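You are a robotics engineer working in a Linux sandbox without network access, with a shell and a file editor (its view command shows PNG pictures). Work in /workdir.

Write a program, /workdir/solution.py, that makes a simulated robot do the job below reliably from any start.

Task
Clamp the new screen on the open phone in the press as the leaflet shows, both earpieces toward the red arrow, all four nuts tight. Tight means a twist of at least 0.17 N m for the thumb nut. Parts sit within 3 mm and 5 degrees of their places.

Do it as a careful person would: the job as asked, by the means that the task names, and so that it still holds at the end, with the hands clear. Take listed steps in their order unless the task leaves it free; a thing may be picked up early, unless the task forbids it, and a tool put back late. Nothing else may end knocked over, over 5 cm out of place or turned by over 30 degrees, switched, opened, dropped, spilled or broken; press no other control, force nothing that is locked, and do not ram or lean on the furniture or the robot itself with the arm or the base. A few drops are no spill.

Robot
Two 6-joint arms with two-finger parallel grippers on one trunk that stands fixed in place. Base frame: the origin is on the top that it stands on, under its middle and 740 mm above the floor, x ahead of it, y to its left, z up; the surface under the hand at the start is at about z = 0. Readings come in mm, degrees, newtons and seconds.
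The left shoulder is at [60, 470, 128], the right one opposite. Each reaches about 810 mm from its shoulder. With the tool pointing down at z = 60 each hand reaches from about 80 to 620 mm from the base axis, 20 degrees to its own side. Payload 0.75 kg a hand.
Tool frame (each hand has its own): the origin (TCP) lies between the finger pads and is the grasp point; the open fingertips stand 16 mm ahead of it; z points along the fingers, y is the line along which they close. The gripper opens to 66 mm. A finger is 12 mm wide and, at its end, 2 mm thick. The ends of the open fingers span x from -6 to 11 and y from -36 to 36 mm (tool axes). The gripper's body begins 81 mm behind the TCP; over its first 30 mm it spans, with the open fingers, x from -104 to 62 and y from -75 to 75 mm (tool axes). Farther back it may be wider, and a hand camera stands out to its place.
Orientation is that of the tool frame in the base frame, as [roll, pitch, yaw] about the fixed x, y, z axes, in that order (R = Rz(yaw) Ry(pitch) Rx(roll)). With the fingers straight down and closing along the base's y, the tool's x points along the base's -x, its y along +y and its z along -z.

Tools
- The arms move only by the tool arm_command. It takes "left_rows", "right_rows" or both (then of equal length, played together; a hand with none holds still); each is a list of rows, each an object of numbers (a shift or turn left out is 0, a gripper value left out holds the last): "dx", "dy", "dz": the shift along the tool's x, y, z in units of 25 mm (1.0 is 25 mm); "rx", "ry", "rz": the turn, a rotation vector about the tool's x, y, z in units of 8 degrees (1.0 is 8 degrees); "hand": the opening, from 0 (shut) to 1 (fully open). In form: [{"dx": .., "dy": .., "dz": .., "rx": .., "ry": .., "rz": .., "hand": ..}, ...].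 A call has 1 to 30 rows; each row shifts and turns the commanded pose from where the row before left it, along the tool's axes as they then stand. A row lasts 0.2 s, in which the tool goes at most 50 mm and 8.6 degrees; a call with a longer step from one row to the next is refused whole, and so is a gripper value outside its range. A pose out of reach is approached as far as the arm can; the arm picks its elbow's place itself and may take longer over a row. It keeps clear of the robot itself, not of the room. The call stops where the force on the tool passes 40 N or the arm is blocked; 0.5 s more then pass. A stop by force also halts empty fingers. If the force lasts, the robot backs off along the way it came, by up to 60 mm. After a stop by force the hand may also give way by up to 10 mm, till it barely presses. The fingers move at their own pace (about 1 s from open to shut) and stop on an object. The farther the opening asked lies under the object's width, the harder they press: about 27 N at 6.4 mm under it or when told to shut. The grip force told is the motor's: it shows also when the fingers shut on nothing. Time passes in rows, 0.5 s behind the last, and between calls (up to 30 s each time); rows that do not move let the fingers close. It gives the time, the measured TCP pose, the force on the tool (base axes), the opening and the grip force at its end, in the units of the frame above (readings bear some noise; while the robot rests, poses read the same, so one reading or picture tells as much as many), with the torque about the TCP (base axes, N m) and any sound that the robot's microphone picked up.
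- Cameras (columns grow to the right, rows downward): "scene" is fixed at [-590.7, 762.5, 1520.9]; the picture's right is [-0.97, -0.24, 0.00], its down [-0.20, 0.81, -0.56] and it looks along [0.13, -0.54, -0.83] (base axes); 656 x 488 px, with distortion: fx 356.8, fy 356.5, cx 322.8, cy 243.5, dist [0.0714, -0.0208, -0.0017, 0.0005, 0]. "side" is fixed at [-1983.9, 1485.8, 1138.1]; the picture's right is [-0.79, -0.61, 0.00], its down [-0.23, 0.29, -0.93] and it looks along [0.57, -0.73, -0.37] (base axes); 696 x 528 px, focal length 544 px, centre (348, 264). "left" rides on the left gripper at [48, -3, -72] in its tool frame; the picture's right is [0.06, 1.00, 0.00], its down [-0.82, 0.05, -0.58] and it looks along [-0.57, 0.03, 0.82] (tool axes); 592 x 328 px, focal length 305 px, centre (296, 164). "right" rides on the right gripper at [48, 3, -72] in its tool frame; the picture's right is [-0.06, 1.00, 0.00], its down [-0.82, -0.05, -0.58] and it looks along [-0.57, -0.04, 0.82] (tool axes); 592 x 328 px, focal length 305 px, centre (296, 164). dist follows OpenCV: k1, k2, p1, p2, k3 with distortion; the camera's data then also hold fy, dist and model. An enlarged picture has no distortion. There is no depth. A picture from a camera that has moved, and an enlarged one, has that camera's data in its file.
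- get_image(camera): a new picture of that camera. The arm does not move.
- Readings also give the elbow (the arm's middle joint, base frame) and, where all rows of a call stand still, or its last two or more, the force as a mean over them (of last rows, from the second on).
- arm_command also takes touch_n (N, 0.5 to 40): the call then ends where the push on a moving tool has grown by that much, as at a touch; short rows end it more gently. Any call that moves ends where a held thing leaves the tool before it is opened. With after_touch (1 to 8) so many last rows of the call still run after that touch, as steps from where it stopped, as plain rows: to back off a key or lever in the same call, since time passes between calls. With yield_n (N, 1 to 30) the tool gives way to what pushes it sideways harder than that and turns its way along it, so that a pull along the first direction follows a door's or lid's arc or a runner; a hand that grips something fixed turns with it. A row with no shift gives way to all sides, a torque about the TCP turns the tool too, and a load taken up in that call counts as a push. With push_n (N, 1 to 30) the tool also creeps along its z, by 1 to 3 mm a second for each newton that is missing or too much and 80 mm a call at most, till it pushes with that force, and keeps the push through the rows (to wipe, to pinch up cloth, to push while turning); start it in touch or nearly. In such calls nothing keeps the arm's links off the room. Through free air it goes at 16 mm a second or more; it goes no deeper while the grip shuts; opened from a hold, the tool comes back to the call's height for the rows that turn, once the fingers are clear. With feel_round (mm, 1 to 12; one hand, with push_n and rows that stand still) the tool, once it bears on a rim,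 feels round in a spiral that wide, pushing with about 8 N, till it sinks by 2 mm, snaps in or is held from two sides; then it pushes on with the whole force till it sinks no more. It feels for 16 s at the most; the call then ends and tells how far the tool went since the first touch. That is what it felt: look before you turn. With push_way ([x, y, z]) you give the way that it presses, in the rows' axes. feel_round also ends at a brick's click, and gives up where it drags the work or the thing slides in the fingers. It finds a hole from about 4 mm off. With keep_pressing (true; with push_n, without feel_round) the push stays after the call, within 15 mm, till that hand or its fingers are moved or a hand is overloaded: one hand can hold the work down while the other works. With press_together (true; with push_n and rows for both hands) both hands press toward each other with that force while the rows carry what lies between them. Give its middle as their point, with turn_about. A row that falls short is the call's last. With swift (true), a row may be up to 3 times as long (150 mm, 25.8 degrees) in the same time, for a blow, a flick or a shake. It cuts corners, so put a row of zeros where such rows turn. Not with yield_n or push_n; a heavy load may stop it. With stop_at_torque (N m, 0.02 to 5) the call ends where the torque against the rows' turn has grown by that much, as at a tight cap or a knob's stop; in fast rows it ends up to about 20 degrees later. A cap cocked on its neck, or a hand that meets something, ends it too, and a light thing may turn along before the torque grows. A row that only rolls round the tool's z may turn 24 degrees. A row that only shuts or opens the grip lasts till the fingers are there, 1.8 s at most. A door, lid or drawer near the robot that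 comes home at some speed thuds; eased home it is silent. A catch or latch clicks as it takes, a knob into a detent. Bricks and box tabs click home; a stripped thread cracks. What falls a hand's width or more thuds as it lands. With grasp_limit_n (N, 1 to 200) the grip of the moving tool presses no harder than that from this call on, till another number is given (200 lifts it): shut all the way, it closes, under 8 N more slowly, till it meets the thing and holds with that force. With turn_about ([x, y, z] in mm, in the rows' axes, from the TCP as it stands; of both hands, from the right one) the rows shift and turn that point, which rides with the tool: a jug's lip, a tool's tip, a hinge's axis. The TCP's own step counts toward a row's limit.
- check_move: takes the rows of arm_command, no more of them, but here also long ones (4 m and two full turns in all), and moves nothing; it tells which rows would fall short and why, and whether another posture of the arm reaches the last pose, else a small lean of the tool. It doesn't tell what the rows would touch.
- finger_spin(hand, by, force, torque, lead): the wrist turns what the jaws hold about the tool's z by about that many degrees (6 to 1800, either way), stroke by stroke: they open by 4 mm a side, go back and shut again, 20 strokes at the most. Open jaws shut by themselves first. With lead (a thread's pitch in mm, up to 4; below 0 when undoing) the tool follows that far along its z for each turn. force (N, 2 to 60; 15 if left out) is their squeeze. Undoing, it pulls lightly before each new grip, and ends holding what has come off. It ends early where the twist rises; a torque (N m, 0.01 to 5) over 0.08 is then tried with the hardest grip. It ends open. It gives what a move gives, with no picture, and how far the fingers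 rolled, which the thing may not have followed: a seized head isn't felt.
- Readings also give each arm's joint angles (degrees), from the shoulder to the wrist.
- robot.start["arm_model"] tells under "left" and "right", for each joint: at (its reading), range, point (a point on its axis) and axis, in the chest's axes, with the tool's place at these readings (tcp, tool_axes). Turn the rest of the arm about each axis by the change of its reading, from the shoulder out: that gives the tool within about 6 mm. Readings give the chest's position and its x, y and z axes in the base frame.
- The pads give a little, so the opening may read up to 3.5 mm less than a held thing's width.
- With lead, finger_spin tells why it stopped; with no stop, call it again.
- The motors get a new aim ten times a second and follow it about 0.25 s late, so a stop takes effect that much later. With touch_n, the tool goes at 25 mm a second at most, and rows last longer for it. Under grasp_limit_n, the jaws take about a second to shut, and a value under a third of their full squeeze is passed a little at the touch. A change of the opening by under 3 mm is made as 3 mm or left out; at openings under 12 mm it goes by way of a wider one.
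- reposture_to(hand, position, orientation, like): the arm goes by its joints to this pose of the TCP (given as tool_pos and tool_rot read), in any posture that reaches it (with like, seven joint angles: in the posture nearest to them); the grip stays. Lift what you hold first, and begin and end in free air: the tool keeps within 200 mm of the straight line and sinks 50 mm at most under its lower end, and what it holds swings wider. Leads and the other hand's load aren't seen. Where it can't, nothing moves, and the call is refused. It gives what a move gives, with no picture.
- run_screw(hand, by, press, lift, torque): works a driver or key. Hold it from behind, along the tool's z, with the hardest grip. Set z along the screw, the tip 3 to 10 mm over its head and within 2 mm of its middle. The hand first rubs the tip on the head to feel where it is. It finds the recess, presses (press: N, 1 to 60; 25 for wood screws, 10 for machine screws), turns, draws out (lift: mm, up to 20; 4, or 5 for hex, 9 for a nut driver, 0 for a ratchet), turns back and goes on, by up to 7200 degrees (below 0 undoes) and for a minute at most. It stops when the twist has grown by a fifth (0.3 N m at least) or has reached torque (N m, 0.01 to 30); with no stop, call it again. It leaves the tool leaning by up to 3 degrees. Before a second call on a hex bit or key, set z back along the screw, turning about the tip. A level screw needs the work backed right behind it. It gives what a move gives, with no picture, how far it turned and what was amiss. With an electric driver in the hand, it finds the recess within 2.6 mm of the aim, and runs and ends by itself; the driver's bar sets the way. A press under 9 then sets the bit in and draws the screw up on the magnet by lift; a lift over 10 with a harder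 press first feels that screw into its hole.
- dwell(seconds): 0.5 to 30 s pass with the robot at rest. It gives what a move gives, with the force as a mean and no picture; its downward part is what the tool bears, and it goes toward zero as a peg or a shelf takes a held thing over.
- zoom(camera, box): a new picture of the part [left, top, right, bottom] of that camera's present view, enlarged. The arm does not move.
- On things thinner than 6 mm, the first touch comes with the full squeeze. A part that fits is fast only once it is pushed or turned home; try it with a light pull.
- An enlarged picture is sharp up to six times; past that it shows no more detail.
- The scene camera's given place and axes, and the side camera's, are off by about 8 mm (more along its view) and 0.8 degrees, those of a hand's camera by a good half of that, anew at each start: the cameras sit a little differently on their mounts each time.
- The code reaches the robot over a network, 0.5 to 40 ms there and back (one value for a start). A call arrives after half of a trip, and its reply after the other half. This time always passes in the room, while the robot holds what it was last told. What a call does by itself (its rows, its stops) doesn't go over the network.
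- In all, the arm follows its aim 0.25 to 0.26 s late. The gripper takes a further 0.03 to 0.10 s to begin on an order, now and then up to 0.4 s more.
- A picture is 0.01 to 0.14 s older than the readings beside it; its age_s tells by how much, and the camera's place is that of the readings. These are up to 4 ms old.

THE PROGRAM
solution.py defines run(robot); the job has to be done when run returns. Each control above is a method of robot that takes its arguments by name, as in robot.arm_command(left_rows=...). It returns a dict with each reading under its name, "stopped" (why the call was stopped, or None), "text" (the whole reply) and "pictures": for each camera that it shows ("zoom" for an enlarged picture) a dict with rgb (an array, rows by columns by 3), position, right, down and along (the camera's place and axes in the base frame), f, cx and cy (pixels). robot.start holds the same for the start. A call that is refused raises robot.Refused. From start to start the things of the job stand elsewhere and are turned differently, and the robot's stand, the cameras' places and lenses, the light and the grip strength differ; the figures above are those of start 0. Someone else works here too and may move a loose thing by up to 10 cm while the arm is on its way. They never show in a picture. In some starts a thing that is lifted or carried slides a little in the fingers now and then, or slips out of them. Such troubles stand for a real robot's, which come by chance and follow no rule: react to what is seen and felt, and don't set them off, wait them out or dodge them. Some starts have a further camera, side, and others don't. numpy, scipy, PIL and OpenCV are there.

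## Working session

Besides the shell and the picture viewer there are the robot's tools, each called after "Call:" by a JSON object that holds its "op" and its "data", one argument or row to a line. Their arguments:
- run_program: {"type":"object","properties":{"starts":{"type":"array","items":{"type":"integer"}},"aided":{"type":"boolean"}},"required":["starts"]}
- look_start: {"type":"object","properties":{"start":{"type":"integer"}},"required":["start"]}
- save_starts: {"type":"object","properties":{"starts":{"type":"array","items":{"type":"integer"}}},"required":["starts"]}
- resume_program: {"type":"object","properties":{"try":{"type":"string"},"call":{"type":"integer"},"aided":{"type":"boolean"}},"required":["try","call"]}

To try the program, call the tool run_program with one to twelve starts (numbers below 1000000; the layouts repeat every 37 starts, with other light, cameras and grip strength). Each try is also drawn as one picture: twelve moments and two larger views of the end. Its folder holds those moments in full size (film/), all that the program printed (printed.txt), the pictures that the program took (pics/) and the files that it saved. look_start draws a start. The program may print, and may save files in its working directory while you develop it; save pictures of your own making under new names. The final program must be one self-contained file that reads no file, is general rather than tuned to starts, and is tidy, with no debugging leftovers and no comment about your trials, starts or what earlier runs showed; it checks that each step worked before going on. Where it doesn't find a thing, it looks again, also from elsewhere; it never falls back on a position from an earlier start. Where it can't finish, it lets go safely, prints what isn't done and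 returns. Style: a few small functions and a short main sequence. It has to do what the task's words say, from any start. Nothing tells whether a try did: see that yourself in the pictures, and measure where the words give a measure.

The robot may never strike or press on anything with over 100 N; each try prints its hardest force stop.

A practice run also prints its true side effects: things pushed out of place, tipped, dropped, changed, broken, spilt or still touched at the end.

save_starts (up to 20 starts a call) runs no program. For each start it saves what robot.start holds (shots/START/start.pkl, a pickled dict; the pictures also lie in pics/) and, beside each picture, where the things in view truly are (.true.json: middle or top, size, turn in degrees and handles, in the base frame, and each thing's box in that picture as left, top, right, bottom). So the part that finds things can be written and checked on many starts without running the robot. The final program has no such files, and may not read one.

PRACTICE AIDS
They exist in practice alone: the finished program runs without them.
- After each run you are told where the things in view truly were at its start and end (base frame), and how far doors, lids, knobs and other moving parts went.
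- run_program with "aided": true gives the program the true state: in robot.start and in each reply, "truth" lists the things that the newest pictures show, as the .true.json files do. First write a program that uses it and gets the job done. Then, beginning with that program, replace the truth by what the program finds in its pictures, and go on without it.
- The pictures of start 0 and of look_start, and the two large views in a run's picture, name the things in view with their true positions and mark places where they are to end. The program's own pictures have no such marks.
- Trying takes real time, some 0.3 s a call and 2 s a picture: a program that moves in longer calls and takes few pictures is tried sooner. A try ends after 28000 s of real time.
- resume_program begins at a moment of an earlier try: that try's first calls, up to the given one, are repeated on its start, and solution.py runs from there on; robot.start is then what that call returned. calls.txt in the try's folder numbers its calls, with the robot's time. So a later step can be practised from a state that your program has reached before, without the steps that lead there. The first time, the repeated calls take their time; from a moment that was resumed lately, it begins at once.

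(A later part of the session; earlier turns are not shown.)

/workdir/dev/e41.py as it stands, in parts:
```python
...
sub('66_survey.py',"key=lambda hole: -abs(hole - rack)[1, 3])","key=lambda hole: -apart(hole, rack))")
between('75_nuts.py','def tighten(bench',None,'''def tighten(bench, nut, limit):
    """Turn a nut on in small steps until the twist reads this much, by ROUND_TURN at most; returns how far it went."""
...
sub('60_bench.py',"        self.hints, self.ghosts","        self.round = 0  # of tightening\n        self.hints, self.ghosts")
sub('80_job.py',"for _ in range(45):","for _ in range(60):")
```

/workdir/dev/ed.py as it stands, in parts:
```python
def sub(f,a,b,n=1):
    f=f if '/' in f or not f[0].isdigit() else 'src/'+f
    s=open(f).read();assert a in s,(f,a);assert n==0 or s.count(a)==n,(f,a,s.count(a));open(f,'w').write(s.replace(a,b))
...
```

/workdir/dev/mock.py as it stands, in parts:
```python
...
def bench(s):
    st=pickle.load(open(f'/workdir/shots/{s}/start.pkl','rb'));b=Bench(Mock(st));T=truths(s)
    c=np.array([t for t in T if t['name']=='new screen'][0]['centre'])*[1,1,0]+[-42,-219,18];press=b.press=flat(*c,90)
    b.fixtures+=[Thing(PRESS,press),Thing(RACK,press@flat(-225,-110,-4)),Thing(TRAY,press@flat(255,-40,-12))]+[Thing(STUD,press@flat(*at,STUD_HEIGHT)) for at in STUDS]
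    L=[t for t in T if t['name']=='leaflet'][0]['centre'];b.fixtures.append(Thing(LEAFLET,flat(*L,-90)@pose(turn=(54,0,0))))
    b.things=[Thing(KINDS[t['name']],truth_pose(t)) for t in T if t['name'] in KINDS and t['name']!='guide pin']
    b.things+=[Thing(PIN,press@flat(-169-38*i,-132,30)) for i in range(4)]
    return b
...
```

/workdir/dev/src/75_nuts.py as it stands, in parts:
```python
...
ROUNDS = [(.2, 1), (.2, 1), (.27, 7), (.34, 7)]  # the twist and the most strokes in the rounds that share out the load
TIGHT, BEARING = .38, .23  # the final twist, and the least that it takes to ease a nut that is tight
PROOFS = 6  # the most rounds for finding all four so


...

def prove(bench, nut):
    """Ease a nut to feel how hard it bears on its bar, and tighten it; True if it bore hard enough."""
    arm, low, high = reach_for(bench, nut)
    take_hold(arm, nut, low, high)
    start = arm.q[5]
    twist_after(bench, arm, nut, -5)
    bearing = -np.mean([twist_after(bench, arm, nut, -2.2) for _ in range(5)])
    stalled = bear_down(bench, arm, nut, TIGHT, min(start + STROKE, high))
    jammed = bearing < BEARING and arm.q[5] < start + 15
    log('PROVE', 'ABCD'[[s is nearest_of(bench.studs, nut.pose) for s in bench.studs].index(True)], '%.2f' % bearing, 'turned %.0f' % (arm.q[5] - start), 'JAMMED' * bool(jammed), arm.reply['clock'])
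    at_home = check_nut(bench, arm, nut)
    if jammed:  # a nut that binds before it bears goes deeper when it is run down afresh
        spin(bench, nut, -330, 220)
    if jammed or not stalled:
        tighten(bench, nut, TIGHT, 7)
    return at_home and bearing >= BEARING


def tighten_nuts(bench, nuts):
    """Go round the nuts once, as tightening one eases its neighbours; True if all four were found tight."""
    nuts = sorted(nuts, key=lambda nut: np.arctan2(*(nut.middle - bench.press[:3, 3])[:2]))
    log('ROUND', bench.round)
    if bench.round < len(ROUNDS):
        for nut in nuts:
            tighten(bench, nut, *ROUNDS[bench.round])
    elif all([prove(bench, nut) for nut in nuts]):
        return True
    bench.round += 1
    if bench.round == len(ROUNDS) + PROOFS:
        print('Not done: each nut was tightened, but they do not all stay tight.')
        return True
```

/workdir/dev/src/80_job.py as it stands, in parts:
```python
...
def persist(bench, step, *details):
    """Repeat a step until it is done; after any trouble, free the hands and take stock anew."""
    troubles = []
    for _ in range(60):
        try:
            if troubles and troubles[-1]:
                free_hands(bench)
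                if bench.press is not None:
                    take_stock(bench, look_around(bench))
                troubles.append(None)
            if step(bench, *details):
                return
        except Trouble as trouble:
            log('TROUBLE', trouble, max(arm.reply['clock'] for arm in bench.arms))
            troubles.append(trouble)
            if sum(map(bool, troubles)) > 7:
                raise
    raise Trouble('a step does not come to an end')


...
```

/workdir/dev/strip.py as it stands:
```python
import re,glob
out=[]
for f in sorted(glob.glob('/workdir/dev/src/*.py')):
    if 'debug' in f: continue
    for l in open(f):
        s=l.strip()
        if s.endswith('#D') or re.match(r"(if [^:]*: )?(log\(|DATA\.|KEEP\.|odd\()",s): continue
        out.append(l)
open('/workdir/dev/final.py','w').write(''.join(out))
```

```bash
cd /workdir/dev; cp -r src src_032; python3 - <<'E'
from ed import *
sub('75_nuts.py',"""TIGHT, BEARING = .38, .23  # the final twist, and the least that it takes to ease a nut that is tight
PROOFS = 6  # the most rounds for finding all four so
""","""TIGHT = .38  # the final twist
PROOFS = [.23, .23, .22, .22, .21, .2, .19, .18]  # the least twist to ease a nut that passes as tight, round by round
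""",1)
sub('75_nuts.py',"def prove(bench, nut):","def prove(bench, nut, enough):",1)
sub('75_nuts.py',"jammed = bearing < BEARING and","jammed = bearing < enough and",1)
sub('75_nuts.py',"return at_home and bearing >= BEARING","return at_home and bearing >= enough",1)
sub('75_nuts.py',"""    elif all([prove(bench, nut) for nut in nuts]):""","""    elif all([prove(bench, nut, PROOFS[bench.round - len(ROUNDS)]) for nut in nuts]):""",1)
sub('75_nuts.py',"len(ROUNDS) + PROOFS:","len(ROUNDS) + len(PROOFS):",1)
sub('80_job.py',"sum(map(bool, troubles)) > 7","sum(map(bool, troubles)) > 10",1)
E
python3 strip.py; wc -l final.py; sed -n 1,420p final.py
```

```text
1760 final.py
"""Clamp a new screen on an open phone in the screen press.

Units are mm and degrees; a pose is a 4 x 4 matrix.  The pose of a thing is
that of the middle of its top face, with x along its length and z up.
"""
import collections
import contextlib
import functools
import itertools
import re

import cv2
import numpy as np
from scipy.ndimage import gaussian_filter1d
from scipy.optimize import least_squares
from scipy.spatial.transform import Rotation

inv = np.linalg.inv
norm = np.linalg.norm


class Trouble(Exception):
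    """A step did not work out."""


# ---------------------------------------------------------------- geometry

def pose(xyz=(0, 0, 0), turn=(0, 0, 0)):
    """The pose with this position and this rotation vector."""
    result = np.eye(4)
    result[:3, :3] = cv2.Rodrigues(np.radians(np.asarray(turn, float)))[0]
    result[:3, 3] = xyz
    return result


def flat(x=0, y=0, z=0, yaw=0):
    return pose((x, y, z), (0, 0, yaw))


def twist(frame):
    """Position and rotation vector of a pose, as six numbers."""
    return np.r_[frame[:3, 3], Rotation.from_matrix(frame[:3, :3]).as_rotvec(degrees=True)]


def apply(frame, points):
    return points @ frame[:3, :3].T + frame[:3, 3]


def raised(frame, height):
    return flat(z=height) @ frame


def yaw_of(frame):
    return np.degrees(np.arctan2(frame[1, 0], frame[0, 0]))


def lean_of(frame):
    return np.degrees(np.arccos(np.clip(frame[2, 2], -1, 1)))


def apart(a, b):
    """Horizontal distance between two poses."""
    return norm(a[:2, 3] - b[:2, 3])


def nearest_of(places, frame):
    return min(places, key=lambda place: apart(place, frame))


def on_axis(axis, frame):
    """A pose, set straight and centred on the z axis of another."""
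    local = inv(axis) @ frame
    return axis @ flat(z=local[2, 3], yaw=yaw_of(local))


def unit(vectors):
    return vectors / (norm(vectors, axis=-1, keepdims=True) + 1e-12)


def about(axis, degrees):
    """Rotation matrices about one coordinate axis, for any array of angles."""
    angle = np.radians(degrees)
    i, j = (axis + 1) % 3, (axis + 2) % 3
    result = np.zeros(np.shape(angle) + (3, 3))
    result[..., axis, axis] = 1
    result[..., i, i] = result[..., j, j] = np.cos(angle)
    result[..., j, i] = np.sin(angle)
    result[..., i, j] = -np.sin(angle)
    return result


class Linkage:
    """Forward and inverse kinematics of one arm; both take arrays of cases."""

    def __init__(self, model, chest):
        shoulder, elbow, wrist = np.array(model['point'])[[1, 3, 5]]
        rise = elbow - shoulder
        self.shoulder = shoulder + chest
        self.upper, self.fore, self.hand = norm(rise), norm(wrist - elbow), norm(model['tcp'] - wrist)
        ahead = rise[:2] @ unit((wrist - shoulder)[:2])
        self.crank = np.degrees(np.arctan2(ahead, rise[2])) - model['at'][1]
        self.limits = np.delete(model['range'], 2, 0).T

    def forward(self, q):
        waist = about(2, q[..., 0])
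        upper = waist @ about(1, q[..., 1] + self.crank)
        fore = waist @ about(1, q[..., 1] + q[..., 2] - 90)
        tool = fore @ about(0, q[..., 3]) @ about(1, q[..., 4]) @ about(0, q[..., 5]) @ about(1, 90)
        result = np.zeros(q.shape[:-1] + (4, 4))
        result[..., :3, :3], result[..., 3, 3] = tool, 1
        result[..., :3, 3] = (self.shoulder + self.upper * upper[..., 2]
                              + self.fore * fore[..., 0] + self.hand * tool[..., 2])
        return result

    def inverse(self, tool):
        x, y, z = np.moveaxis(tool[..., :3, 3] - self.hand * tool[..., :3, 2] - self.shoulder, -1, 0)
        cosine = (x * x + y * y + z * z - self.upper ** 2 - self.fore ** 2) / (2 * self.upper * self.fore)
        bend = np.arccos(np.clip(cosine, -1, 1))
        slope = (np.arctan2(np.hypot(x, y), z)
                 - np.arctan2(self.fore * np.sin(bend), self.upper + self.fore * np.cos(bend)))
        waist = np.arctan2(y, x)
        fore = about(2, np.degrees(waist)) @ about(1, np.degrees(slope + bend) - 90)
        m = fore.swapaxes(-1, -2) @ tool[..., :3, :3] @ about(1, -90)
        q = np.stack([waist, slope, bend, np.arctan2(m[..., 1, 0], -m[..., 2, 0]),
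                      np.arccos(np.clip(m[..., 0, 0], -1, 1)), np.arctan2(m[..., 0, 1], m[..., 0, 2])], -1)
        return np.degrees(q) + [0, -self.crank, self.crank, 0, 0, 0]


# ---------------------------------------------------------------- what the things look like
# A shape takes the eye's place in the thing's frame and gives the edges that show from there:
# rows of point, tangent, outward direction and colour step from inside to outside (zero: any).

GAMMA, FAINTEST_EDGE, EDGE_NOISE, SEARCH_REACH = 2.4, 2.5, .8, 60
ANY, DARK = np.zeros(3), np.ones(3) / 3
RED, GREEN, BLUE, YELLOW = np.array([[-1, .5, .5], [.5, -1, .5], [.7, 0, -.7], [-.5, -.5, 1]])
WOOD = np.array([-.7, 0, .7])
UP = np.array([0, 0, 1.])

PRESS_TOP, STUD_HEIGHT, PIN_HEIGHT, PIN_DEPTH = 18, 52.4, 32, 12
HOLES = [(y, x) for y in (66.8, -66.8) for x in (14.5, -14.5)]
STUDS = [(y, x) for y in (38.3, -38.3) for x in (32.8, -32.8)]
SCREWS = [(y, x) for y in (90, -90) for x in (50, -50)]
ARROW = np.array([[80, -16, 1.5], [96, 0, 1.5], [80, 16, 1.5]])
FINGER_HULL = np.array([[x, y, z] for z, xs, ys in ((17, (-7, 9), (-.5, 3)), (-45, (-36, 28), (-1, 22)))
                        for x in xs for y in ys], float)


def edges(points, tangents, outward, tint):
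    return np.hstack(np.broadcast_arrays(points, tangents, outward, tint))


def line(a, b, count, outward=None, tint=ANY):
    a, b = np.array(a, float), np.array(b, float)
    points = a + (np.arange(count)[:, None] + 1) / (count + 1) * (b - a)
    return edges(points, unit(b - a), np.cross(unit(b - a), UP) if outward is None else outward, tint)


def arc(centre, radius, count, tint=ANY, start=0, sweep=360):
    turns = about(2, start + (np.arange(count) + .5) / count * sweep)
    return edges(centre + radius * turns[:, :, 0], turns[:, :, 1], turns[:, :, 0], tint)


def oblong(length, width, radius, pitch, tint=ANY):
    """A rectangle with round corners."""
    parts = []
    for quarter, (a, b) in enumerate([(length / 2, width / 2), (width / 2, length / 2)] * 2):
        turn = about(2, 90 * quarter)
        parts += [line(turn @ [a, radius - b, 0], turn @ [a, b - radius, 0], int(2 * (b - radius) / pitch), tint=tint),
                  arc(turn @ [a - radius, b - radius, 0], radius, int(radius / pitch + 1), tint, 90 * quarter, 90)]
    return np.vstack(parts)


def facing(rim, eye):
    """Which edges of a top face have their side wall turned to the eye."""
    return ((eye - rim[:, :3]) * rim[:, 6:9]).sum(1) > 0


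def lowered(rim, depth):
    return rim - np.eye(12)[2] * depth


PRESS_RIM = oblong(200, 120, 6.5, 4, DARK)
PRESS_MARKS = np.vstack([arc((*at, 0), 5.6, 14, DARK) for at in HOLES]
                        + [arc((*at, 1.1), 2.7, 8, -DARK) for at in SCREWS]
                        + [line(ARROW[i - 1], ARROW[i], 8, tint=RED) for i in range(3)])


def press_shape(eye):
    return np.vstack([PRESS_RIM[~facing(PRESS_RIM, eye)], PRESS_MARKS])


def finger_shape(opening):
    one = np.vstack([line((17.1, 12.2, -20), (9.7, -.4, 14), 14, [1, 0, 0], DARK),
                     line((7.5, 0, 16.4), (-1.8, 0, 16.4), 10, [0, -1, 0], DARK),
                     line((-1.8, 0, 16.4), (-9.8, 0, -30), 20, [0, -1, 0], DARK)]) + np.eye(12)[1] * opening / 2
    both = np.vstack([one, one * np.r_[[1, -1, 1] * 3, 1, 1, 1]])
    return lambda eye: both


def prism(rim, height):
    """The outline of a convex prism under a rim."""
    up = np.eye(12)[8]
    return lambda eye: np.vstack([rim[facing(rim, eye) != (eye[2] > 0)] + up,
                                  lowered(rim[facing(rim, eye) != (eye[2] < -height)], height) - up])


def flanks(eye, radius, top, bottom, count, tint):
    """The two lines along which a cylinder's wall turns out of sight."""
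    angle = np.degrees(np.arctan2(eye[1], eye[0]) + np.arccos(min(radius / norm(eye[:2]), 1)) * np.array([1, -1]))
    return np.vstack([line(radius * out + top * UP, radius * out + bottom * UP, count, out, tint)
                      for out in about(2, angle)[:, :, 0]])


def placed(shape, frame):
    """A shape as it stands in another frame."""
    def there(eye):
        points, tangents, outward, tints = np.split(shape(apply(inv(frame), eye)), 4, 1)
        return edges(apply(frame, points), tangents @ frame[:3, :3].T, outward @ frame[:3, :3].T, tints)
    return there


def patch(left, right, near, far, tint, pitch=4):
    """A rectangle printed on a top face."""
    return oblong(right - left, far - near, .5, pitch, tint) + np.r_[(left + right) / 2, (near + far) / 2, np.zeros(10)]


def face(*parts):
    """A shape that looks the same from everywhere above it."""
    rows = np.vstack(parts)
    return lambda eye: rows


def slab_shape(tint, width=57.4, marks=()):
    return face(oblong(121.5, width, 7, 3, tint), *marks)


PHONE_MARKS = [lowered(mark, -.2) for mark in (patch(-43.6, 22.9, -22.5, 8.3, -DARK),
                                               patch(48.7, 53.9, -10.2, 10.2, -DARK, 2),
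                                               patch(-57.4, 57.4, -25.7, 25.7, DARK))]
SCREEN_MARKS = [patch(-54.5, 44.1, -25.5, 25.5, DARK, 3), patch(49.8, 53.4, -10.3, 10.3, DARK, 2)]
BAR_TOP = face(oblong(89.6, 17.6, 2, 2, YELLOW), *[arc((x, 0, 0), 4, 14, DARK) for x in (32.8, -32.8)])
NUT_CORNERS = 12.54 * about(2, np.arange(12) * 30)[:, :, 0]
NUT_HEAD_HEIGHT = 10.4
NUT_RIM = np.vstack([line(NUT_CORNERS[i - 1], NUT_CORNERS[i], 4, tint=DARK) for i in range(12)])
NUT_HEAD = prism(NUT_RIM, NUT_HEAD_HEIGHT)
NUT_BORE, NUT_COLLAR = arc((0, 0, 0), 3.33, 16), arc((0, 0, -14), 7, 24)
PIN_FLAT = arc((0, 0, 0), 3.62, 16)


def nut_shape(eye):
    parts = [NUT_HEAD(eye)]
    slope = (eye[2] + 7) / norm(eye)
    if slope > .3:
        parts.append(NUT_BORE)
    if slope < -.3:
        parts += [NUT_COLLAR, lowered(NUT_BORE, 14)]
    if abs(slope) < .6:
        parts.append(flanks(eye, 12.3, 0, -NUT_HEAD_HEIGHT, 6, DARK))
    if abs(slope) <= .3:
        parts += [NUT_COLLAR[facing(NUT_COLLAR, eye) != (slope < 0)], flanks(eye, 7, -11.5, -14, 2, ANY)]
    return np.vstack(parts)


def pin_shape(length):
    """A pin that shows this far down from its top."""
    body = prism(arc((0, 0, 0), 5, 24), length - 2.2)
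    return lambda eye: np.vstack([lowered(body(eye + 2.2 * UP), 2.2), PIN_FLAT,
                                  flanks(eye, 5, -2.2, -length, 14, ANY)])


LEAFLET_FOOT = face(line((-210, 0, 0), (210, 0, 0), 28, tint=-DARK),
                    line((210, 0, 0), (210, 30, 0), 12, tint=-DARK), line((-210, 30, 0), (-210, 0, 0), 12, tint=-DARK))


# ---------------------------------------------------------------- fitting shapes to pictures

class View:
    """A picture of a hand camera, with the readings that it was taken at."""

    def __init__(self, arm, picture, scale=1):
        self.arm, self.q, self.opening, scale = arm, arm.q, arm.opening, min(scale, 1)
        self.rgb = cv2.resize(picture['rgb'].astype(np.float32), None, fx=scale, fy=scale, interpolation=cv2.INTER_AREA)
        self.f, self.centre = scale * picture['f'], scale * np.array([picture['cx'], picture['cy']])
        self.blockers = []  # things that may stand in front of what is looked for
        self.size = np.array(self.rgb.shape[1::-1])
        self.place()

    def place(self):
        """Set the camera's pose by the arm's present calibration, and mask the fingers."""
        self.tool = self.arm.tool_at(self.q)
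        self.pose = self.tool @ self.arm.mount
        self.free = np.ones(self.rgb.shape[:2], np.uint8)
        for side in (1, -1):
            self.hide(apply(self.tool, (FINGER_HULL + [0, self.opening / 2, 0]) * [1, side, 1]))

    def hide(self, points):
        """Mask the convex body that these points span."""
        hull = cv2.convexHull(self.project(points).round().astype(np.int32))
        cv2.fillConvexPoly(self.free, hull, 0)
        cv2.polylines(self.free, [hull], True, 0, 5)

    def project(self, points):
        local = (points - self.pose[:3, 3]) @ self.pose[:3, :3]
        return local[..., :2] / np.maximum(local[..., 2:], 5) * self.f + self.centre

    def shows(self, pixels):
        at = np.clip(pixels, 3, self.size - 4)
        return (at == pixels).all(-1) & (self.free[at[..., 1].astype(int), at[..., 0].astype(int)] > 0)


def sample(image, pixels):
    grid = (pixels - .5).astype(np.float32)
    return cv2.remap(image, grid[..., 0], grid[..., 1], cv2.INTER_LINEAR, borderMode=cv2.BORDER_REPLICATE)


def outline_in(view, shape, frame):
    """Where a shape's edges should show: points, pixels, outward normals and colour steps."""
    points, tangents, outward, tints = np.split(shape(apply(inv(frame), view.pose[:3, 3])), 4, 1)
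    pixels, ahead, outside = (view.project(apply(frame, points + .1 * d)) for d in (0, tangents, outward))
    normals = unit(ahead - pixels)[:, ::-1] * [1, -1]
    normals *= np.sign(((outside - pixels) * normals).sum(1, keepdims=True))
    seen = view.shows(pixels)
    if view.blockers:
        places = apply(frame, points)
        rays = places + np.arange(2, 70, 2.5)[:, None, None] * unit(view.pose[:3, 3] - places)
        seen &= np.min([thing.distance(rays) for thing in view.blockers], axis=(0, 1)) > .8
    return points[seen], pixels[seen], normals[seen], tints[seen]


def edge_strength(view, pixels, normals, tints, reach):
    """Colour profiles across the expected edges, and how well each step in them matches."""
    steps = np.arange(-reach, reach + .01, .5)
    across = pixels[:, None] + steps[:, None] * normals[:, None]
    along = normals[:, None, ::-1] * [1, -1]
    profile = sum(sample(view.rgb, across + k * along) for k in (-1.2, 0, 1.2)) / 3
    slope = gaussian_filter1d(profile, 1.6, axis=1, order=1, mode='nearest') * 2
    signed = (slope * tints[:, None]).sum(2)
    strength = np.where(tints.any(1, keepdims=True), signed, norm(slope, axis=2) / 1.7)
    return steps, profile, slope, strength / np.sqrt(profile.mean(2) / 100 + .2)


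def find_edges(view, pixels, normals, tints, reach):
    """For each expected edge: how far along its normal it lies, and whether one was found."""
    steps, profile, slope, strength = edge_strength(view, pixels, normals, tints, reach + 2)
    peaks = (strength >= np.roll(strength, 1, 1)) & (strength >= np.roll(strength, -1, 1))
    best = (np.sqrt(np.maximum(strength, 0)) * peaks * np.exp(-(steps / reach) ** 2)).argmax(1)
    each = np.arange(len(best))
    light = ((profile / 255) ** GAMMA * slope[each, best][:, None]).sum(2)  # blur is even only in linear light
    rise = gaussian_filter1d(light, 1.6, axis=1, order=1, mode='nearest')
    top = np.where(abs(np.arange(len(steps)) - best[:, None]) <= 2, rise, -np.inf).argmax(1).clip(1, len(steps) - 2)
    a, b, c = (rise[each, top + k] for k in (-1, 0, 1))
    shift = steps[top] + .5 * np.clip(.5 * (a - c) / np.minimum(a - 2 * b + c, -1e-9), -1, 1)
    return shift, strength[each, best] > FAINTEST_EDGE


def pixel_slopes(view, frame, points, pixels, normals):
    """How far each edge moves in the picture per mm or degree that its shape moves."""
    nudged = [view.project(apply(frame @ pose(d[:3], d[3:]), points)) for d in np.eye(6) * .01]
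    return ((np.array(nudged) - pixels) * normals).sum(2).T * 100


class Fit:
    """A shape's pose fitted to its edges in some views.

    doubt is the spread of the guess along and about the shape's own axes;
    match is the share of the edges that were found where they belong, worst that share in the poorest view.
    """

    def __init__(self, shape, guess, views, doubt, reaches=(6, 4, 2.5, 2), search=True):
        self.shape, self.views, self.pose, self.match, self.worst, self.count = shape, views, guess, 0, 0, 0
        self.information = prior = np.diag(1 / np.asarray(doubt, float) ** 2)
        if search:
            self.search(np.asarray(doubt))
        for reach in reaches:
            parts = [self.equations(view, reach) for view in views]
            rows = np.vstack(parts)
            if len(rows) < 12:
                return
            slopes, shifts, found = rows[:, :6], rows[:, 6], rows[:, 7]
            moved, step = twist(inv(guess) @ self.pose), np.zeros(6)
            for width in reach * np.array([.7, .5, .35, .25, .2]):
                weights = found / (1 + ((shifts - slopes @ step) / width) ** 2) ** 2 / (EDGE_NOISE * reach / 2) ** 2
                self.information = slopes.T @ (slopes * weights[:, None]) + prior
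                step = np.linalg.solve(self.information, slopes.T @ (weights * shifts) - prior @ moved)
            self.pose = self.pose @ pose(step[:3], step[3:])
        hits = [part[:, 7] * (abs(part[:, 6] - part[:, :6] @ step) < .9) for part in parts if len(part)]
        self.count, self.worst = sum(map(np.sum, hits)), min(map(np.mean, hits))
        self.match = self.count / len(rows)

    def equations(self, view, reach):
        points, pixels, normals, tints = outline_in(view, self.shape, self.pose)
        if not len(points):
            return np.zeros((0, 8))
        shifts, found = find_edges(view, pixels, normals, tints, reach)
        return np.c_[pixel_slopes(view, self.pose, points, pixels, normals), shifts, found]

    def search(self, doubt):
        """Move to where the shape lies on the strongest edges, out of ever closer clouds of poses."""
        slopes, strengths = [], []
        for view in self.views:
            points, pixels, normals, tints = outline_in(view, self.shape, self.pose)
            if len(points):
                slopes.append(pixel_slopes(view, self.pose, points, pixels, normals))
                strengths.append(edge_strength(view, pixels, normals, tints, SEARCH_REACH)[3])
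        if not slopes:
            return
        slopes, strengths = np.vstack(slopes), np.clip(np.vstack(strengths), 0, 3 * FAINTEST_EDGE)
        cloud = np.random.default_rng(0).normal(size=(6000, 6)) * doubt
        moves = np.vstack([np.zeros(6), cloud])
        for blur, closer in ((5, .3), (3, .1), (2, .04), (1.5, 0)):
            at = np.clip(2 * (moves @ slopes.T + SEARCH_REACH) + .5, 0, 4 * SEARCH_REACH).astype(int)
            score = gaussian_filter1d(strengths, blur, axis=1)[np.arange(len(slopes)), at].mean(1)
            best = moves[np.argsort(.04 * ((moves / doubt) ** 2).sum(1) - score)[:30]]
            moves = np.vstack([best, np.repeat(best, 80, 0) + closer * cloud[:80 * len(best)]])
        self.pose = self.pose @ pose(best[0, :3], best[0, 3:])

    @property
    def merit(self):
        """The match, less where it rests on few edges."""
        return self.match * self.count / (self.count + 6)
```

```bash
cd /workdir/dev; sed -n 420,900p final.py
```

```text
        return self.match * self.count / (self.count + 6)


# ---------------------------------------------------------------- moving an arm

DOWN = pose(turn=(0, 180, 0))
FULL_OPENING = 66
TRAVEL_ELBOW, WORK_ELBOW = 45, 35  # least bends: in a straighter arm, the joints' friction reads as a collision
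DESCENT = np.array([1, 1, 1, 1, -1, 1])  # the side from which each joint runs up to an exact pose
RUN_UP = DESCENT * [.45, .6, .6, .6, .6, .8]
FINEST_SCALE = 4.5  # pixels per mm


def tool_pose(readings, side):
    turn = Rotation.from_euler('xyz', readings[side + '_tool_rot'], degrees=True)
    return pose(readings[side + '_tool_pos'], turn.as_rotvec(degrees=True))


def camera_pose(picture):
    turn = Rotation.from_matrix(np.transpose([picture['right'], picture['down'], picture['along']]))
    return pose(picture['position'], turn.as_rotvec(degrees=True))


def rows_through(frames):
    steps = [twist(inv(a) @ b) / [25, 25, 25, 8, 8, 8] for a, b in zip(frames, frames[1:])]
    return [dict(zip(('dx', 'dy', 'dz', 'rx', 'ry', 'rz'), step.tolist())) for step in steps]


class Arm:
    """One arm.  Poses are true ones; q (measured) and aim (commanded) are the motors' angles."""

    def __init__(self, robot, side):
        start = robot.start
        self.robot, self.side = robot, side
        self.links = Linkage(start['arm_model'][side], np.array(start['chest position']))
        self.stated_mount = inv(tool_pose(start, side)) @ camera_pose(start['pictures'][side])
        self.mount, self.offsets, self.base = self.stated_mount, np.zeros(6), np.eye(4)
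        self.read(start)
        self.aim = self.q
        self.bias = np.zeros(6)  # what the aim needs on top of sag and friction, as learned on the way
        self.shift = np.zeros(3)  # what the aim needs to bring a flat part between the pins, likewise
        self.verdicts = {}  # of keeps_clear
        self.stops = []  # the poses that the arm was stopped on its way to
        self.load = self.hold = None  # the thing in the hand, and its pose in the tool's frame

    def read(self, reply):
        self.reply = reply
        self.q = self.links.inverse(tool_pose(reply, self.side))
        self.opening = reply[self.side + '_opening']

    def heed(self, reply):
        """Take in the reply to a move; False if the move was cut short."""
        self.read(reply)
        if reply['stopped']:
            self.aim = self.q
            if self.load and 'left the tool' in reply['stopped']:
                raise Trouble('the %s slipped out of the fingers' % self.load.kind.name)
        return not reply['stopped'] and 'short' not in reply['text']

    def tool_at(self, q):
        return self.base @ self.links.forward(q + self.offsets)

    def joints_for(self, tool):
        return self.links.inverse(inv(self.base) @ tool) - self.offsets

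    @property
    def tool(self):
        return self.tool_at(self.q)

    def reaches(self, tool, elbow=TRAVEL_ELBOW):
        q = self.joints_for(tool)
        low, high = self.links.limits
        straight = np.minimum(q[..., 2], q[..., 2] + self.offsets[2]) < elbow
        past_trunk = (tool[..., 0, 3] < 125) & (tool[..., 1, 3] * np.sign(self.links.shoulder[1]) < -30)
        easy_wrist = (q[..., 4] > 15) & (abs(q[..., 3]) < 80)
        return ((q > low + 8) & (q < high - 8)).all(-1) & easy_wrist & ~straight & ~past_trunk

    def stopped_near(self, tools):
        """How often the arm was stopped on its way to about these poses."""
        gaps = tools[..., None, :3, :] - np.reshape(self.stops, (-1, 4, 4))[:, :3]
        return ((norm(gaps[..., 3], axis=-1) < 70) & (norm(gaps[..., :3], axis=(-2, -1)) < .5)).sum(-1)

    def keeps_clear(self, tool):
        """Whether the robot lets the hand come down to a pose, with some room to its own base."""
        inward = (self.links.shoulder - tool[:3, 3]) * [1, 1, 0]
        key = tuple((twist(tool) / 6).round())
        if norm(inward) < 230 and key not in self.verdicts:
            goal = pose(4 * unit(inward)) @ tool
            aims = np.vstack([np.linspace(self.aim, self.joints_for(raised(goal, 40)), 5), self.joints_for(goal)])
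            reply = self.robot.check_move(**{self.side + '_rows': rows_through(self.links.forward(aims))})
            self.verdicts[key] = not re.search(r'short: row (\d, )*[45]', reply['text'])
        return self.verdicts.get(key, True)

    def aim_for(self, q, way):
        """The aim that brings the joints to q against their sag and friction, going this way."""
        lever = (2 * self.links.upper * np.sin(np.radians(q[1] + self.links.crank))
                 + 1.3 * self.links.fore * np.sin(np.radians(q[1] + q[2])))
        sag = np.array([0, -.1 - .00175 * lever, -.28, 0, -.1, .1])
        play = np.array([.14, .62 + .00085 * abs(lever), .5, .17, .22, .25])
        return q + sag + way * play

    def jump(self, aim):
        """Set the aim outright.  Over a short way this lands more exactly than rows do."""
        goal = self.links.forward(aim)
        turn = Rotation.from_matrix(goal[:3, :3]).as_euler('xyz', degrees=True)
        try:
            reply = self.robot.reposture_to(hand=self.side, position=goal[:3, 3].tolist(), orientation=turn.tolist(),
                                            like=list(self.reply[self.side + '_joint angles']))
        except self.robot.Refused:
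            reply = self.robot.arm_command(**{self.side + '_rows': self.rows([aim])[:30]})
        self.aim = aim
        self.heed(reply)

    def sync(self):
        """Stay, and make the aim known again after a call that moved it."""
        self.aim = self.q
        self.jump(self.aim_for(self.q, 0))

    def rows(self, aims):
        """The rows that lead through these aims."""
        fine = [self.aim]
        for aim in aims:
            step = twist(inv(self.links.forward(fine[-1])) @ self.links.forward(aim))
            fine += list(np.linspace(fine[-1], aim, 2 + int(max(norm(step[:3]) / 46, norm(step[3:]) / 8.2)))[1:])
        self.aim = fine[-1]
        return rows_through(self.links.forward(np.array(fine)))

    def play(self, rows, **limits):
        """False if the robot stopped on the way."""
        for first in range(0, len(rows), 30):
            if not self.heed(self.robot.arm_command(**{self.side + '_rows': rows[first:first + 30]}, **limits)):
                self.sync()
                return False
        return True

    def roll(self, degrees, **limits):
        """Turn the last joint alone; False if the robot stopped on the way."""
        count = 1 + int(abs(degrees) / 23.9)
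        self.aim = self.aim + degrees * np.eye(6)[5]
        return self.play([dict(rz=float(degrees) / count / 8)] * count, **limits)

    def follow(self, path, opening=None):
        """Take the joints through a list of angles; False if the robot stopped on the way."""
        aims, before, way = [], self.q, np.zeros(6)
        for q in path:
            way = np.where(abs(q - before) > .04, np.sign(q - before), way)
            aims.append(self.aim_for(q, way))
            before = q
        rows = self.rows(aims)
        if opening is not None:
            rows[0]['hand'] = min(opening / FULL_OPENING, 1)
        return self.play(rows)

    def rest(self):
        """Let the arm come to rest where it is, with no joint on the point of slipping."""
        self.follow([self.q])

    def set_fingers(self, opening):
        self.rest()
        self.play([dict(hand=min(opening / FULL_OPENING, 1))])

    def leaned(self, tool, elbow=TRAVEL_ELBOW):
        """The pose, leaned outward as far as the arm needs to reach it."""
        axis = np.cross(unit((tool[:3, 3] - self.links.shoulder) * [1, 1, 0]), UP)
        options = np.array([pose(turn=axis * lean) @ tool for lean in range(31)])
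        options[:, :3, 3] = tool[:3, 3]
        return options[self.reaches(options, elbow).argmax()]

    def course(self, start, goal, pace=40):
        """The joints' angles from pose to pose, by pace mm a row, never lower than the straight way."""
        first, last = self.joints_for(start), self.joints_for(goal)
        count = 1 + int(max(norm(goal[:3, 3] - start[:3, 3]) / pace, abs(last - first).max() / 16))
        frames = self.tool_at(np.linspace(first, last, count + 1)[1:])
        line = np.linspace(start[:3, 3], goal[:3, 3], count + 1)[1:]
        if apart(start, goal) < 80:
            frames[:, :3, 3] = line
        else:
            frames[:, 2, 3] = np.maximum(frames[:, 2, 3], line[:, 2])
        return list(self.joints_for(frames))

    def glide(self, goal, pace=40, opening=None):
        return self.follow(self.course(self.tool, goal, pace), opening)

    def rise(self, height, pace=3):
        return self.glide(raised(self.tool, height), pace)

    def step(self, tool):
        """Make one exact move down to a pose; returns how far each joint is from there."""
        q = self.joints_for(tool)
        way = np.sign(q - self.q) * (abs(q - self.q) > .05)
        self.jump(self.aim_for(q, way) + self.bias * (way == DESCENT))
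        self.read(self.robot.dwell(seconds=.5))
        return q - self.q

    def learn(self, lag):
        self.bias = np.clip(self.bias + lag, -.7, .7)

    def hover(self, goal, within, point=np.zeros(3)):
        """Come down on a pose in free air, until a point of the tool meets its place."""
        for attempt in range(7):
            self.jump(self.aim_for(self.joints_for(goal) - RUN_UP, -DESCENT))
            lag = self.step(goal)
            miss = apply(goal, point) - apply(self.tool, point)
            if norm(miss[:2]) < within * (1 + attempt / 5) and abs(miss[2]) < 1.2:
                return
            self.learn(lag * (.5 if attempt else .9))
        if norm(miss[:2]) > 3 or abs(miss[2]) > 7:
            raise Trouble('the %s hand does not get to its place' % self.side)

    def sink(self, goal, stride=7):
        """Go straight down to a pose in steps; False if something is in the way."""
        height = self.tool[2, 3] - goal[2, 3]
        for left in np.linspace(height, 0, 2 + int(abs(height) / stride))[1:]:
            lag = self.step(raised(goal, left))
            short = self.tool[2, 3] - goal[2, 3] - left
            if short > 5:
                return False
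            if short < 2.2:
                self.learn(lag * [0, .3, .3, 0, .3, 0])
        if short > 2.2:
            self.step(raised(goal, -2.5))
        return self.tool[2, 3] - goal[2, 3] < 2.2

    def picture(self):
        self.rest()
        return View(self, self.robot.get_image(camera=self.side)['pictures'][self.side])

    def close_up(self, points):
        """An enlarged picture that shows these points."""
        self.rest()
        whole = View(self, self.robot.start['pictures'][self.side])
        pixels = np.clip(whole.project(points), 0, whole.size)
        half = whole.size / 2 * np.clip((np.ptp(pixels, axis=0) / whole.size).max(), 1 / 4, 1)
        middle = np.clip((pixels.min(0) + pixels.max(0)) / 2, half, whole.size - half)
        box = [int(round(edge)) for edge in np.r_[middle - half, middle + half]]
        picture = self.robot.zoom(camera=self.side, box=box)['pictures']['zoom']
        return View(self, picture, FINEST_SCALE * norm(points.mean(0) - whole.pose[:3, 3]) / picture['f'])


# ---------------------------------------------------------------- calibration

def sight(shape, guess, view, doubt):
    """A shape's pose as one view's camera sees it, and the weights for errors against that."""
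    rough = Fit(shape, guess, [view], doubt, (9, 6, 4))
    fit = Fit(shape, rough.pose, [view], np.array(doubt) * 3, (4, 2.5, 2), search=False)
    spread = inv(fit.information) + np.diag([.15, .15, .15, .04, .04, .04]) ** 2
    return fit, (view, inv(view.pose) @ fit.pose, np.linalg.cholesky(inv(spread)).T)


def sight_press(view, press):
    """The sighting of the press in a view, or None."""
    fit, sighting = sight(press_shape, press, view, (12, 12, 6, 2.5, 2.5, 3))
    return sighting if fit.match > .75 and fit.count > 70 else None


def sight_fingers(views):
    """The sighting of the open fingers, which stand still while the rest blurs in the views' mean."""
    first = views[0]
    light = np.mean([(view.rgb / 255) ** GAMMA for view in views], 0)
    mean = View(first.arm, dict(rgb=light ** (1 / GAMMA) * 255, f=first.f, cx=first.centre[0], cy=first.centre[1]))
    mean.free[:] = 1
    shape = finger_shape(np.mean([view.opening for view in views]))
    fit, sighting = sight(shape, mean.tool, mean, (6, 6, 6, .35, .35, .35))
    return sighting if fit.match > .7 else None


def calibrate(press, sightings, fingers):
    """Fit the arms' joint offsets and camera mounts to their sightings; returns the press's pose."""
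    arms = list(sightings)
    doubt = np.r_[30, 30, 10, [1.2, 1.2, 1.2, 4, 4, 4, 5, 5, 5, .5, .5, .5, 1, 1, 1, .5, .5] * len(arms)]

    def adopt(x):
        for arm, part in zip(arms, x[3:].reshape(-1, 17)):
            arm.offsets, arm.mount = part[:6], pose(part[6:9], part[9:12]) @ arm.stated_mount
            arm.base = pose(arm.links.shoulder + part[12:15], (*part[15:], 0)) @ pose(-arm.links.shoulder)
        return flat(*press[:2, 3] + x[:2], PRESS_TOP, yaw_of(press) + x[2])

    def errors(x):
        at, result = adopt(x), [x / doubt]
        for arm in arms:
            views, seen, weights = zip(*sightings[arm])
            misses = inv(arm.tool_at(np.array([view.q for view in views])) @ arm.mount @ np.array(seen)) @ at
            misses = np.c_[misses[:, :3, 3], Rotation.from_matrix(misses[:, :3, :3]).as_rotvec(degrees=True)]
            result.append((np.array(weights) @ misses[..., None]).ravel())
            if fingers.get(arm):
                result.append(fingers[arm][2] @ twist(inv(arm.mount @ fingers[arm][1])))
        return np.concatenate(result)

    best = least_squares(errors, np.zeros(len(doubt)), x_scale=doubt)
    best = least_squares(errors, best.x, x_scale=doubt, loss='soft_l1', f_scale=2)
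    return adopt(best.x)


def vantage(arm, point, yaw, pitch, roll, distance):
    """The tool's pose with a point at a distance from the camera, in the free middle of its picture."""
    tool = flat(yaw=yaw) @ DOWN @ pose(turn=(roll, pitch, 0))
    return pose(point - apply(tool @ arm.mount, distance * unit(np.array([0, -.2, 1])))) @ tool


def bearing(arm, point):
    x, y = point[:2] - arm.links.shoulder[:2]
    return np.degrees(np.arctan2(y, x))


def calibration_poses(arm, press, count=9):
    """Poses that look at the press, as unlike each other as the arm can reach."""
    point = press[:3, 3]
    cases = np.array(list(itertools.product(range(-120, 121, 20), (-20, 0, 20), (-18, 0, 18), (175, 230))))
    poses = np.array([vantage(arm, point, bearing(arm, point) + yaw, *rest) for yaw, *rest in cases])
    x, _, z = poses[:, :3, 3].T
    good = arm.reaches(poses) & arm.reaches(raised(poses, 15)) & (z > 105) & (x < point[0] + 90) & (x > 165)
    cases, poses = cases[good] / [40, 20, 18, 70], poses[good]
    chosen = [norm(cases - [0, 0, 0, 2.5], axis=1).argmin()]
    while len(chosen) < count:
        chosen.append(norm(cases[:, None] - cases[chosen], axis=2).min(1).argmax())
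    return poses[sorted(chosen)]


# ---------------------------------------------------------------- things and the room they take

class Kind:
    """A kind of thing: its size, its looks, and how it is gripped."""

    def __init__(self, name, size, radius, shape=None, turns=(0, 180), hold=0, bite=0, count=1):
        self.name, self.size, self.radius, self.shape, self.count = name, np.array(size, float), radius, shape, count
        self.turns = np.array([flat(yaw=turn) for turn in turns])  # the turns that leave it the same
        self.hold, self.bite = hold, bite  # depth of the grip's middle, and how far the fingertips go past it

    def lying(self, roll=0, yaw=0):
        """The pose of one that is rolled over this far, with its middle at the origin."""
        return flat(yaw=yaw) @ pose(turn=(roll, 0, 0)) @ flat(z=self.size[2] / 2)


ROUND = range(0, 360, 30)
PIN = Kind('guide pin', (10, 10, 44), 5, pin_shape(42), ROUND, 12, 10, 4)
BED = Kind('bed', (121.5, 57.4, 8), 7, slab_shape(RED), hold=3, bite=3.8)
PHONE = Kind('phone', (121.5, 57.4, 8), 7, slab_shape(BLUE, marks=PHONE_MARKS), [0], 3, 3.8)
SCREEN = Kind('screen', (121.5, 57.4, 2.6), 7, slab_shape(ANY, marks=SCREEN_MARKS), [0], 1.5, 3)
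PAD = Kind('pad', (121.5, 57.4, 8), 7, slab_shape(GREEN), hold=3, bite=3.8)
PLATE = Kind('pressure plate', (121.5, 57.4, 8), 7, slab_shape(ANY), hold=3, bite=3.8)
BAR = Kind('clamp bar', (89.6, 17.6, 10), 2, BAR_TOP, hold=4, bite=4.5, count=2)
NUT = Kind('thumb nut', (25, 25, 14), 12.5, nut_shape, range(15, 360, 30), 4.5, 5.5, 4)
PARTS = [BED, PHONE, SCREEN, PAD, BAR, PLATE, NUT, PIN]
PRESS = Kind('press', (200, 120, PRESS_TOP), 6.5, press_shape, [0])
STUD = Kind('stud', (6, 6, STUD_HEIGHT), 3)
RACK = Kind('rack', (150, 80, 14), 4, face(oblong(150, 80, 4, 4, WOOD)))
TRAY = Kind('tray', (230, 220, 6), 4, face(oblong(230, 220, 4, 6, WOOD)))
LEAFLET = Kind('leaflet', (432, 328, 160), 0, LEAFLET_FOOT)  # with its stand, and some room at its sides
LEAFLET_SLOPE = pose((0, 0, 10), (54, 0, 0)) @ flat(y=LEAFLET.size[1] / 2)  # from its foot to its middle
WALL = Kind('wall', (4000, 100, 1000), 0)
WALL_BEHIND = flat(0, 197 + WALL.size[1] / 2, WALL.size[2])  # from the foot of the leaflet, whose stand backs on to it
TRAY_RESTS = 14  # the parts lie on blocks of this height
RACK_HOLES = [(x, y, 34) for y in (20, -20) for x in (57, 19, -19, -57)]
TABLE = Kind('table', (4000, 4000, 100), 0)


class Thing:
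    def __init__(self, kind, frame):
        self.kind, self.pose, self.seated, self.handed_over = kind, frame, False, False

    def distance(self, points):
        """How far points are outside the thing (below zero: inside)."""
        half, radius = self.kind.size / 2, self.kind.radius
        beyond = abs(apply(inv(self.pose), points) + half * UP) - half + [radius, radius, 0]
        beside = norm(np.maximum(beyond[..., :2], 0), axis=-1) + np.minimum(beyond[..., :2].max(-1), 0) - radius
        above = beyond[..., 2]
        return np.hypot(np.maximum(beside, 0), np.maximum(above, 0)) + np.minimum(np.maximum(beside, above), 0)

    @property
    def middle(self):
        return apply(self.pose, -self.kind.size[2] / 2 * UP)

    @property
    def top(self):
        return self.middle[2] + abs(self.pose[2, :3]) @ self.kind.size / 2

    def points(self, margin=0):
        """Points on and in the thing, grown by a margin."""
        half, radius = self.kind.size / 2, self.kind.radius
        points = lattice(-half - margin, half + margin, 9)
        corners = points[:, :2] - np.clip(points[:, :2], radius - half[:2], half[:2] - radius)
        points[:, :2] -= unit(corners) * np.maximum(norm(corners, axis=1, keepdims=True) - radius - margin, 0)
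        return apply(self.pose, points - half * UP)


def lattice(low, high, pitch):
    axes = [np.linspace(a, b, 1 + (b > a) + int((b - a) / pitch)) for a, b in zip(low, high)]
    return np.stack(np.meshgrid(*axes), -1).reshape(-1, 3)


def post(x, y, radius, height):
    return Thing(Kind('post', (2 * radius, 2 * radius, height), radius), flat(x, y, height))


TIP, PAD_MIDDLE = 16.4, 1.5
FINGER_SECTIONS = np.array([[-81, -40, 35, 42], [-45, -24, 28, 24], [-20, -9, 18, 13], [TIP, -5, 9, 2.5]])  # z, x, x, y
FINGER = np.vstack([lattice((back, 0, z), (front, thickness, z), 6 if z > -40 else 16)
                    for z in np.r_[TIP:-40:-5, -45:-82:-12]
                    for back, front, thickness in [[np.interp(z, *FINGER_SECTIONS[:, [0, k]].T) for k in (1, 2, 3)]]])
HAND_SECTIONS = np.array([[-114, 27], [-38, 79], [38, 79], [66, 27]])  # x and half the width of the gripper's body
HAND = np.vstack([lattice((x, -half, -135), (x, half, -77), 20) for x in np.r_[-114:39:19, 52, 66]
                  for half in [np.interp(x, *HAND_SECTIONS.T)]]
                 + [lattice((32, -20, -77), (66, 20, -54), 18), lattice((-45, -45, -240), (45, 45, -130), 30)])


def hand_points(opening):
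    finger = FINGER + [0, opening / 2, 0]
    return np.vstack([finger, finger * [1, -1, 1], HAND])


def clearance(points, obstacles):
    """The least distance of points from the obstacles, up to 20 mm."""
    middle = points.mean(0)
    near = norm(points - middle, axis=1).max() + 20
    return min([thing.distance(points).min() for thing in obstacles if thing.distance(middle) < near] + [20])


# ---------------------------------------------------------------- searching pictures for things

CELL, DIRECTIONS = 2.5, 24
GROUND = np.stack(np.meshgrid(np.arange(-140, 660, CELL), np.arange(-660, 560, CELL), [0.], indexing='ij'), -1)[:, :, 0]


def sharpness(view, points):
    """How well a view shows these points of a level plane."""
    rays = points - view.pose[:3, 3]
    return (view.shows(view.project(points)) & (rays @ view.pose[:3, 2] > 20)) * -rays[..., 2] / (rays ** 2).sum(-1)


class Chart:
    """The colour steps in one level plane, each cell as the two sharpest views show it."""

    def __init__(self, views, height):
        self.height, points = height, GROUND + height * UP
        weights = np.array([cv2.erode(sharpness(view, points).astype(np.float32), np.ones((3, 3))) for view in views])
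        order = np.argsort(weights, 0)[:-3:-1]
        self.slopes = np.zeros((2, 3) + order.shape, np.float32)
        for number, view in enumerate(views):
            blur = max(CELL * view.f / (view.pose[2, 3] - height) / 3, .5)
            image = 2 * np.sqrt(sample(cv2.GaussianBlur(view.rgb, (0, 0), blur), view.project(points)) + 20)
            slopes = np.moveaxis(np.gradient(image, axis=(0, 1)), -1, 1)
            np.copyto(self.slopes, slopes[:, :, None], where=order == number)
        weights = np.take_along_axis(weights, order, 0) ** 2
        self.weights = weights / (weights.sum(0) + 1e-12)

    def response(self, direction, *tint):
        """Where edges with this outward direction and colour step lie, from 0 to 255."""
        across, along = np.tensordot(np.float32(about(2, direction * 360 / DIRECTIONS).T[:2, :2]), self.slopes, 1)
        step = np.tensordot(np.float32(tint), across, 1) if any(tint) else abs(across).mean(0)
        step = np.clip(step - abs(along).mean(0), 0, None)
        strength = np.uint8(255 * (self.weights * step / (step + .35)).sum(0) + .5)
        return np.pad(cv2.dilate(strength, np.ones((2, 2))), 100)

    def spots(self, shape, sweep, count):
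        """The likeliest places of a shape, turned by up to sweep degrees: pairs of score and pose."""
        rows, response = shape(1e4 * UP + 1), functools.cache(self.response)
        rows = rows[::1 + len(rows) // 80]
        outward = np.degrees(np.arctan2(rows[:, 7], rows[:, 6]))
        best, yaws = np.zeros((2,) + GROUND.shape[:2], np.float32)
        for yaw in np.arange(0, sweep, np.degrees(2 * CELL / norm(rows[:, :2], axis=1).max())):
            cells = (rows[:, :3] @ about(2, yaw).T / CELL + 100).round().astype(int)
            directions = ((outward + yaw) * DIRECTIONS / 360).round() % DIRECTIONS
            score = np.zeros(best.shape, np.uint16)
            for (i, j, _), direction, tint in zip(cells, directions, rows[:, 9:]):
                score += response(direction, *tint)[i:i + best.shape[0], j:j + best.shape[1]]
            yaws[score > best], best = yaw, np.maximum(best, score)
        peaks = np.argwhere(best == cv2.dilate(best, np.ones((9, 9))))
        peaks = peaks[np.argsort(-best[tuple(peaks.T)])[:count]]
        return [(best[i, j] / 255 / len(rows), flat(*GROUND[i, j, :2] - CELL / 2, self.height, yaws[i, j]))
                for i, j in peaks]


# ---------------------------------------------------------------- planning

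CRUISE = 100  # nothing that travels hangs lower than this
PITCHES = (0, -8, 8, -16, 16, -24, 24, -32, 32, -45, 45, -55, 55)


Move = collections.namedtuple('Move', 'arm grip opening target')
```

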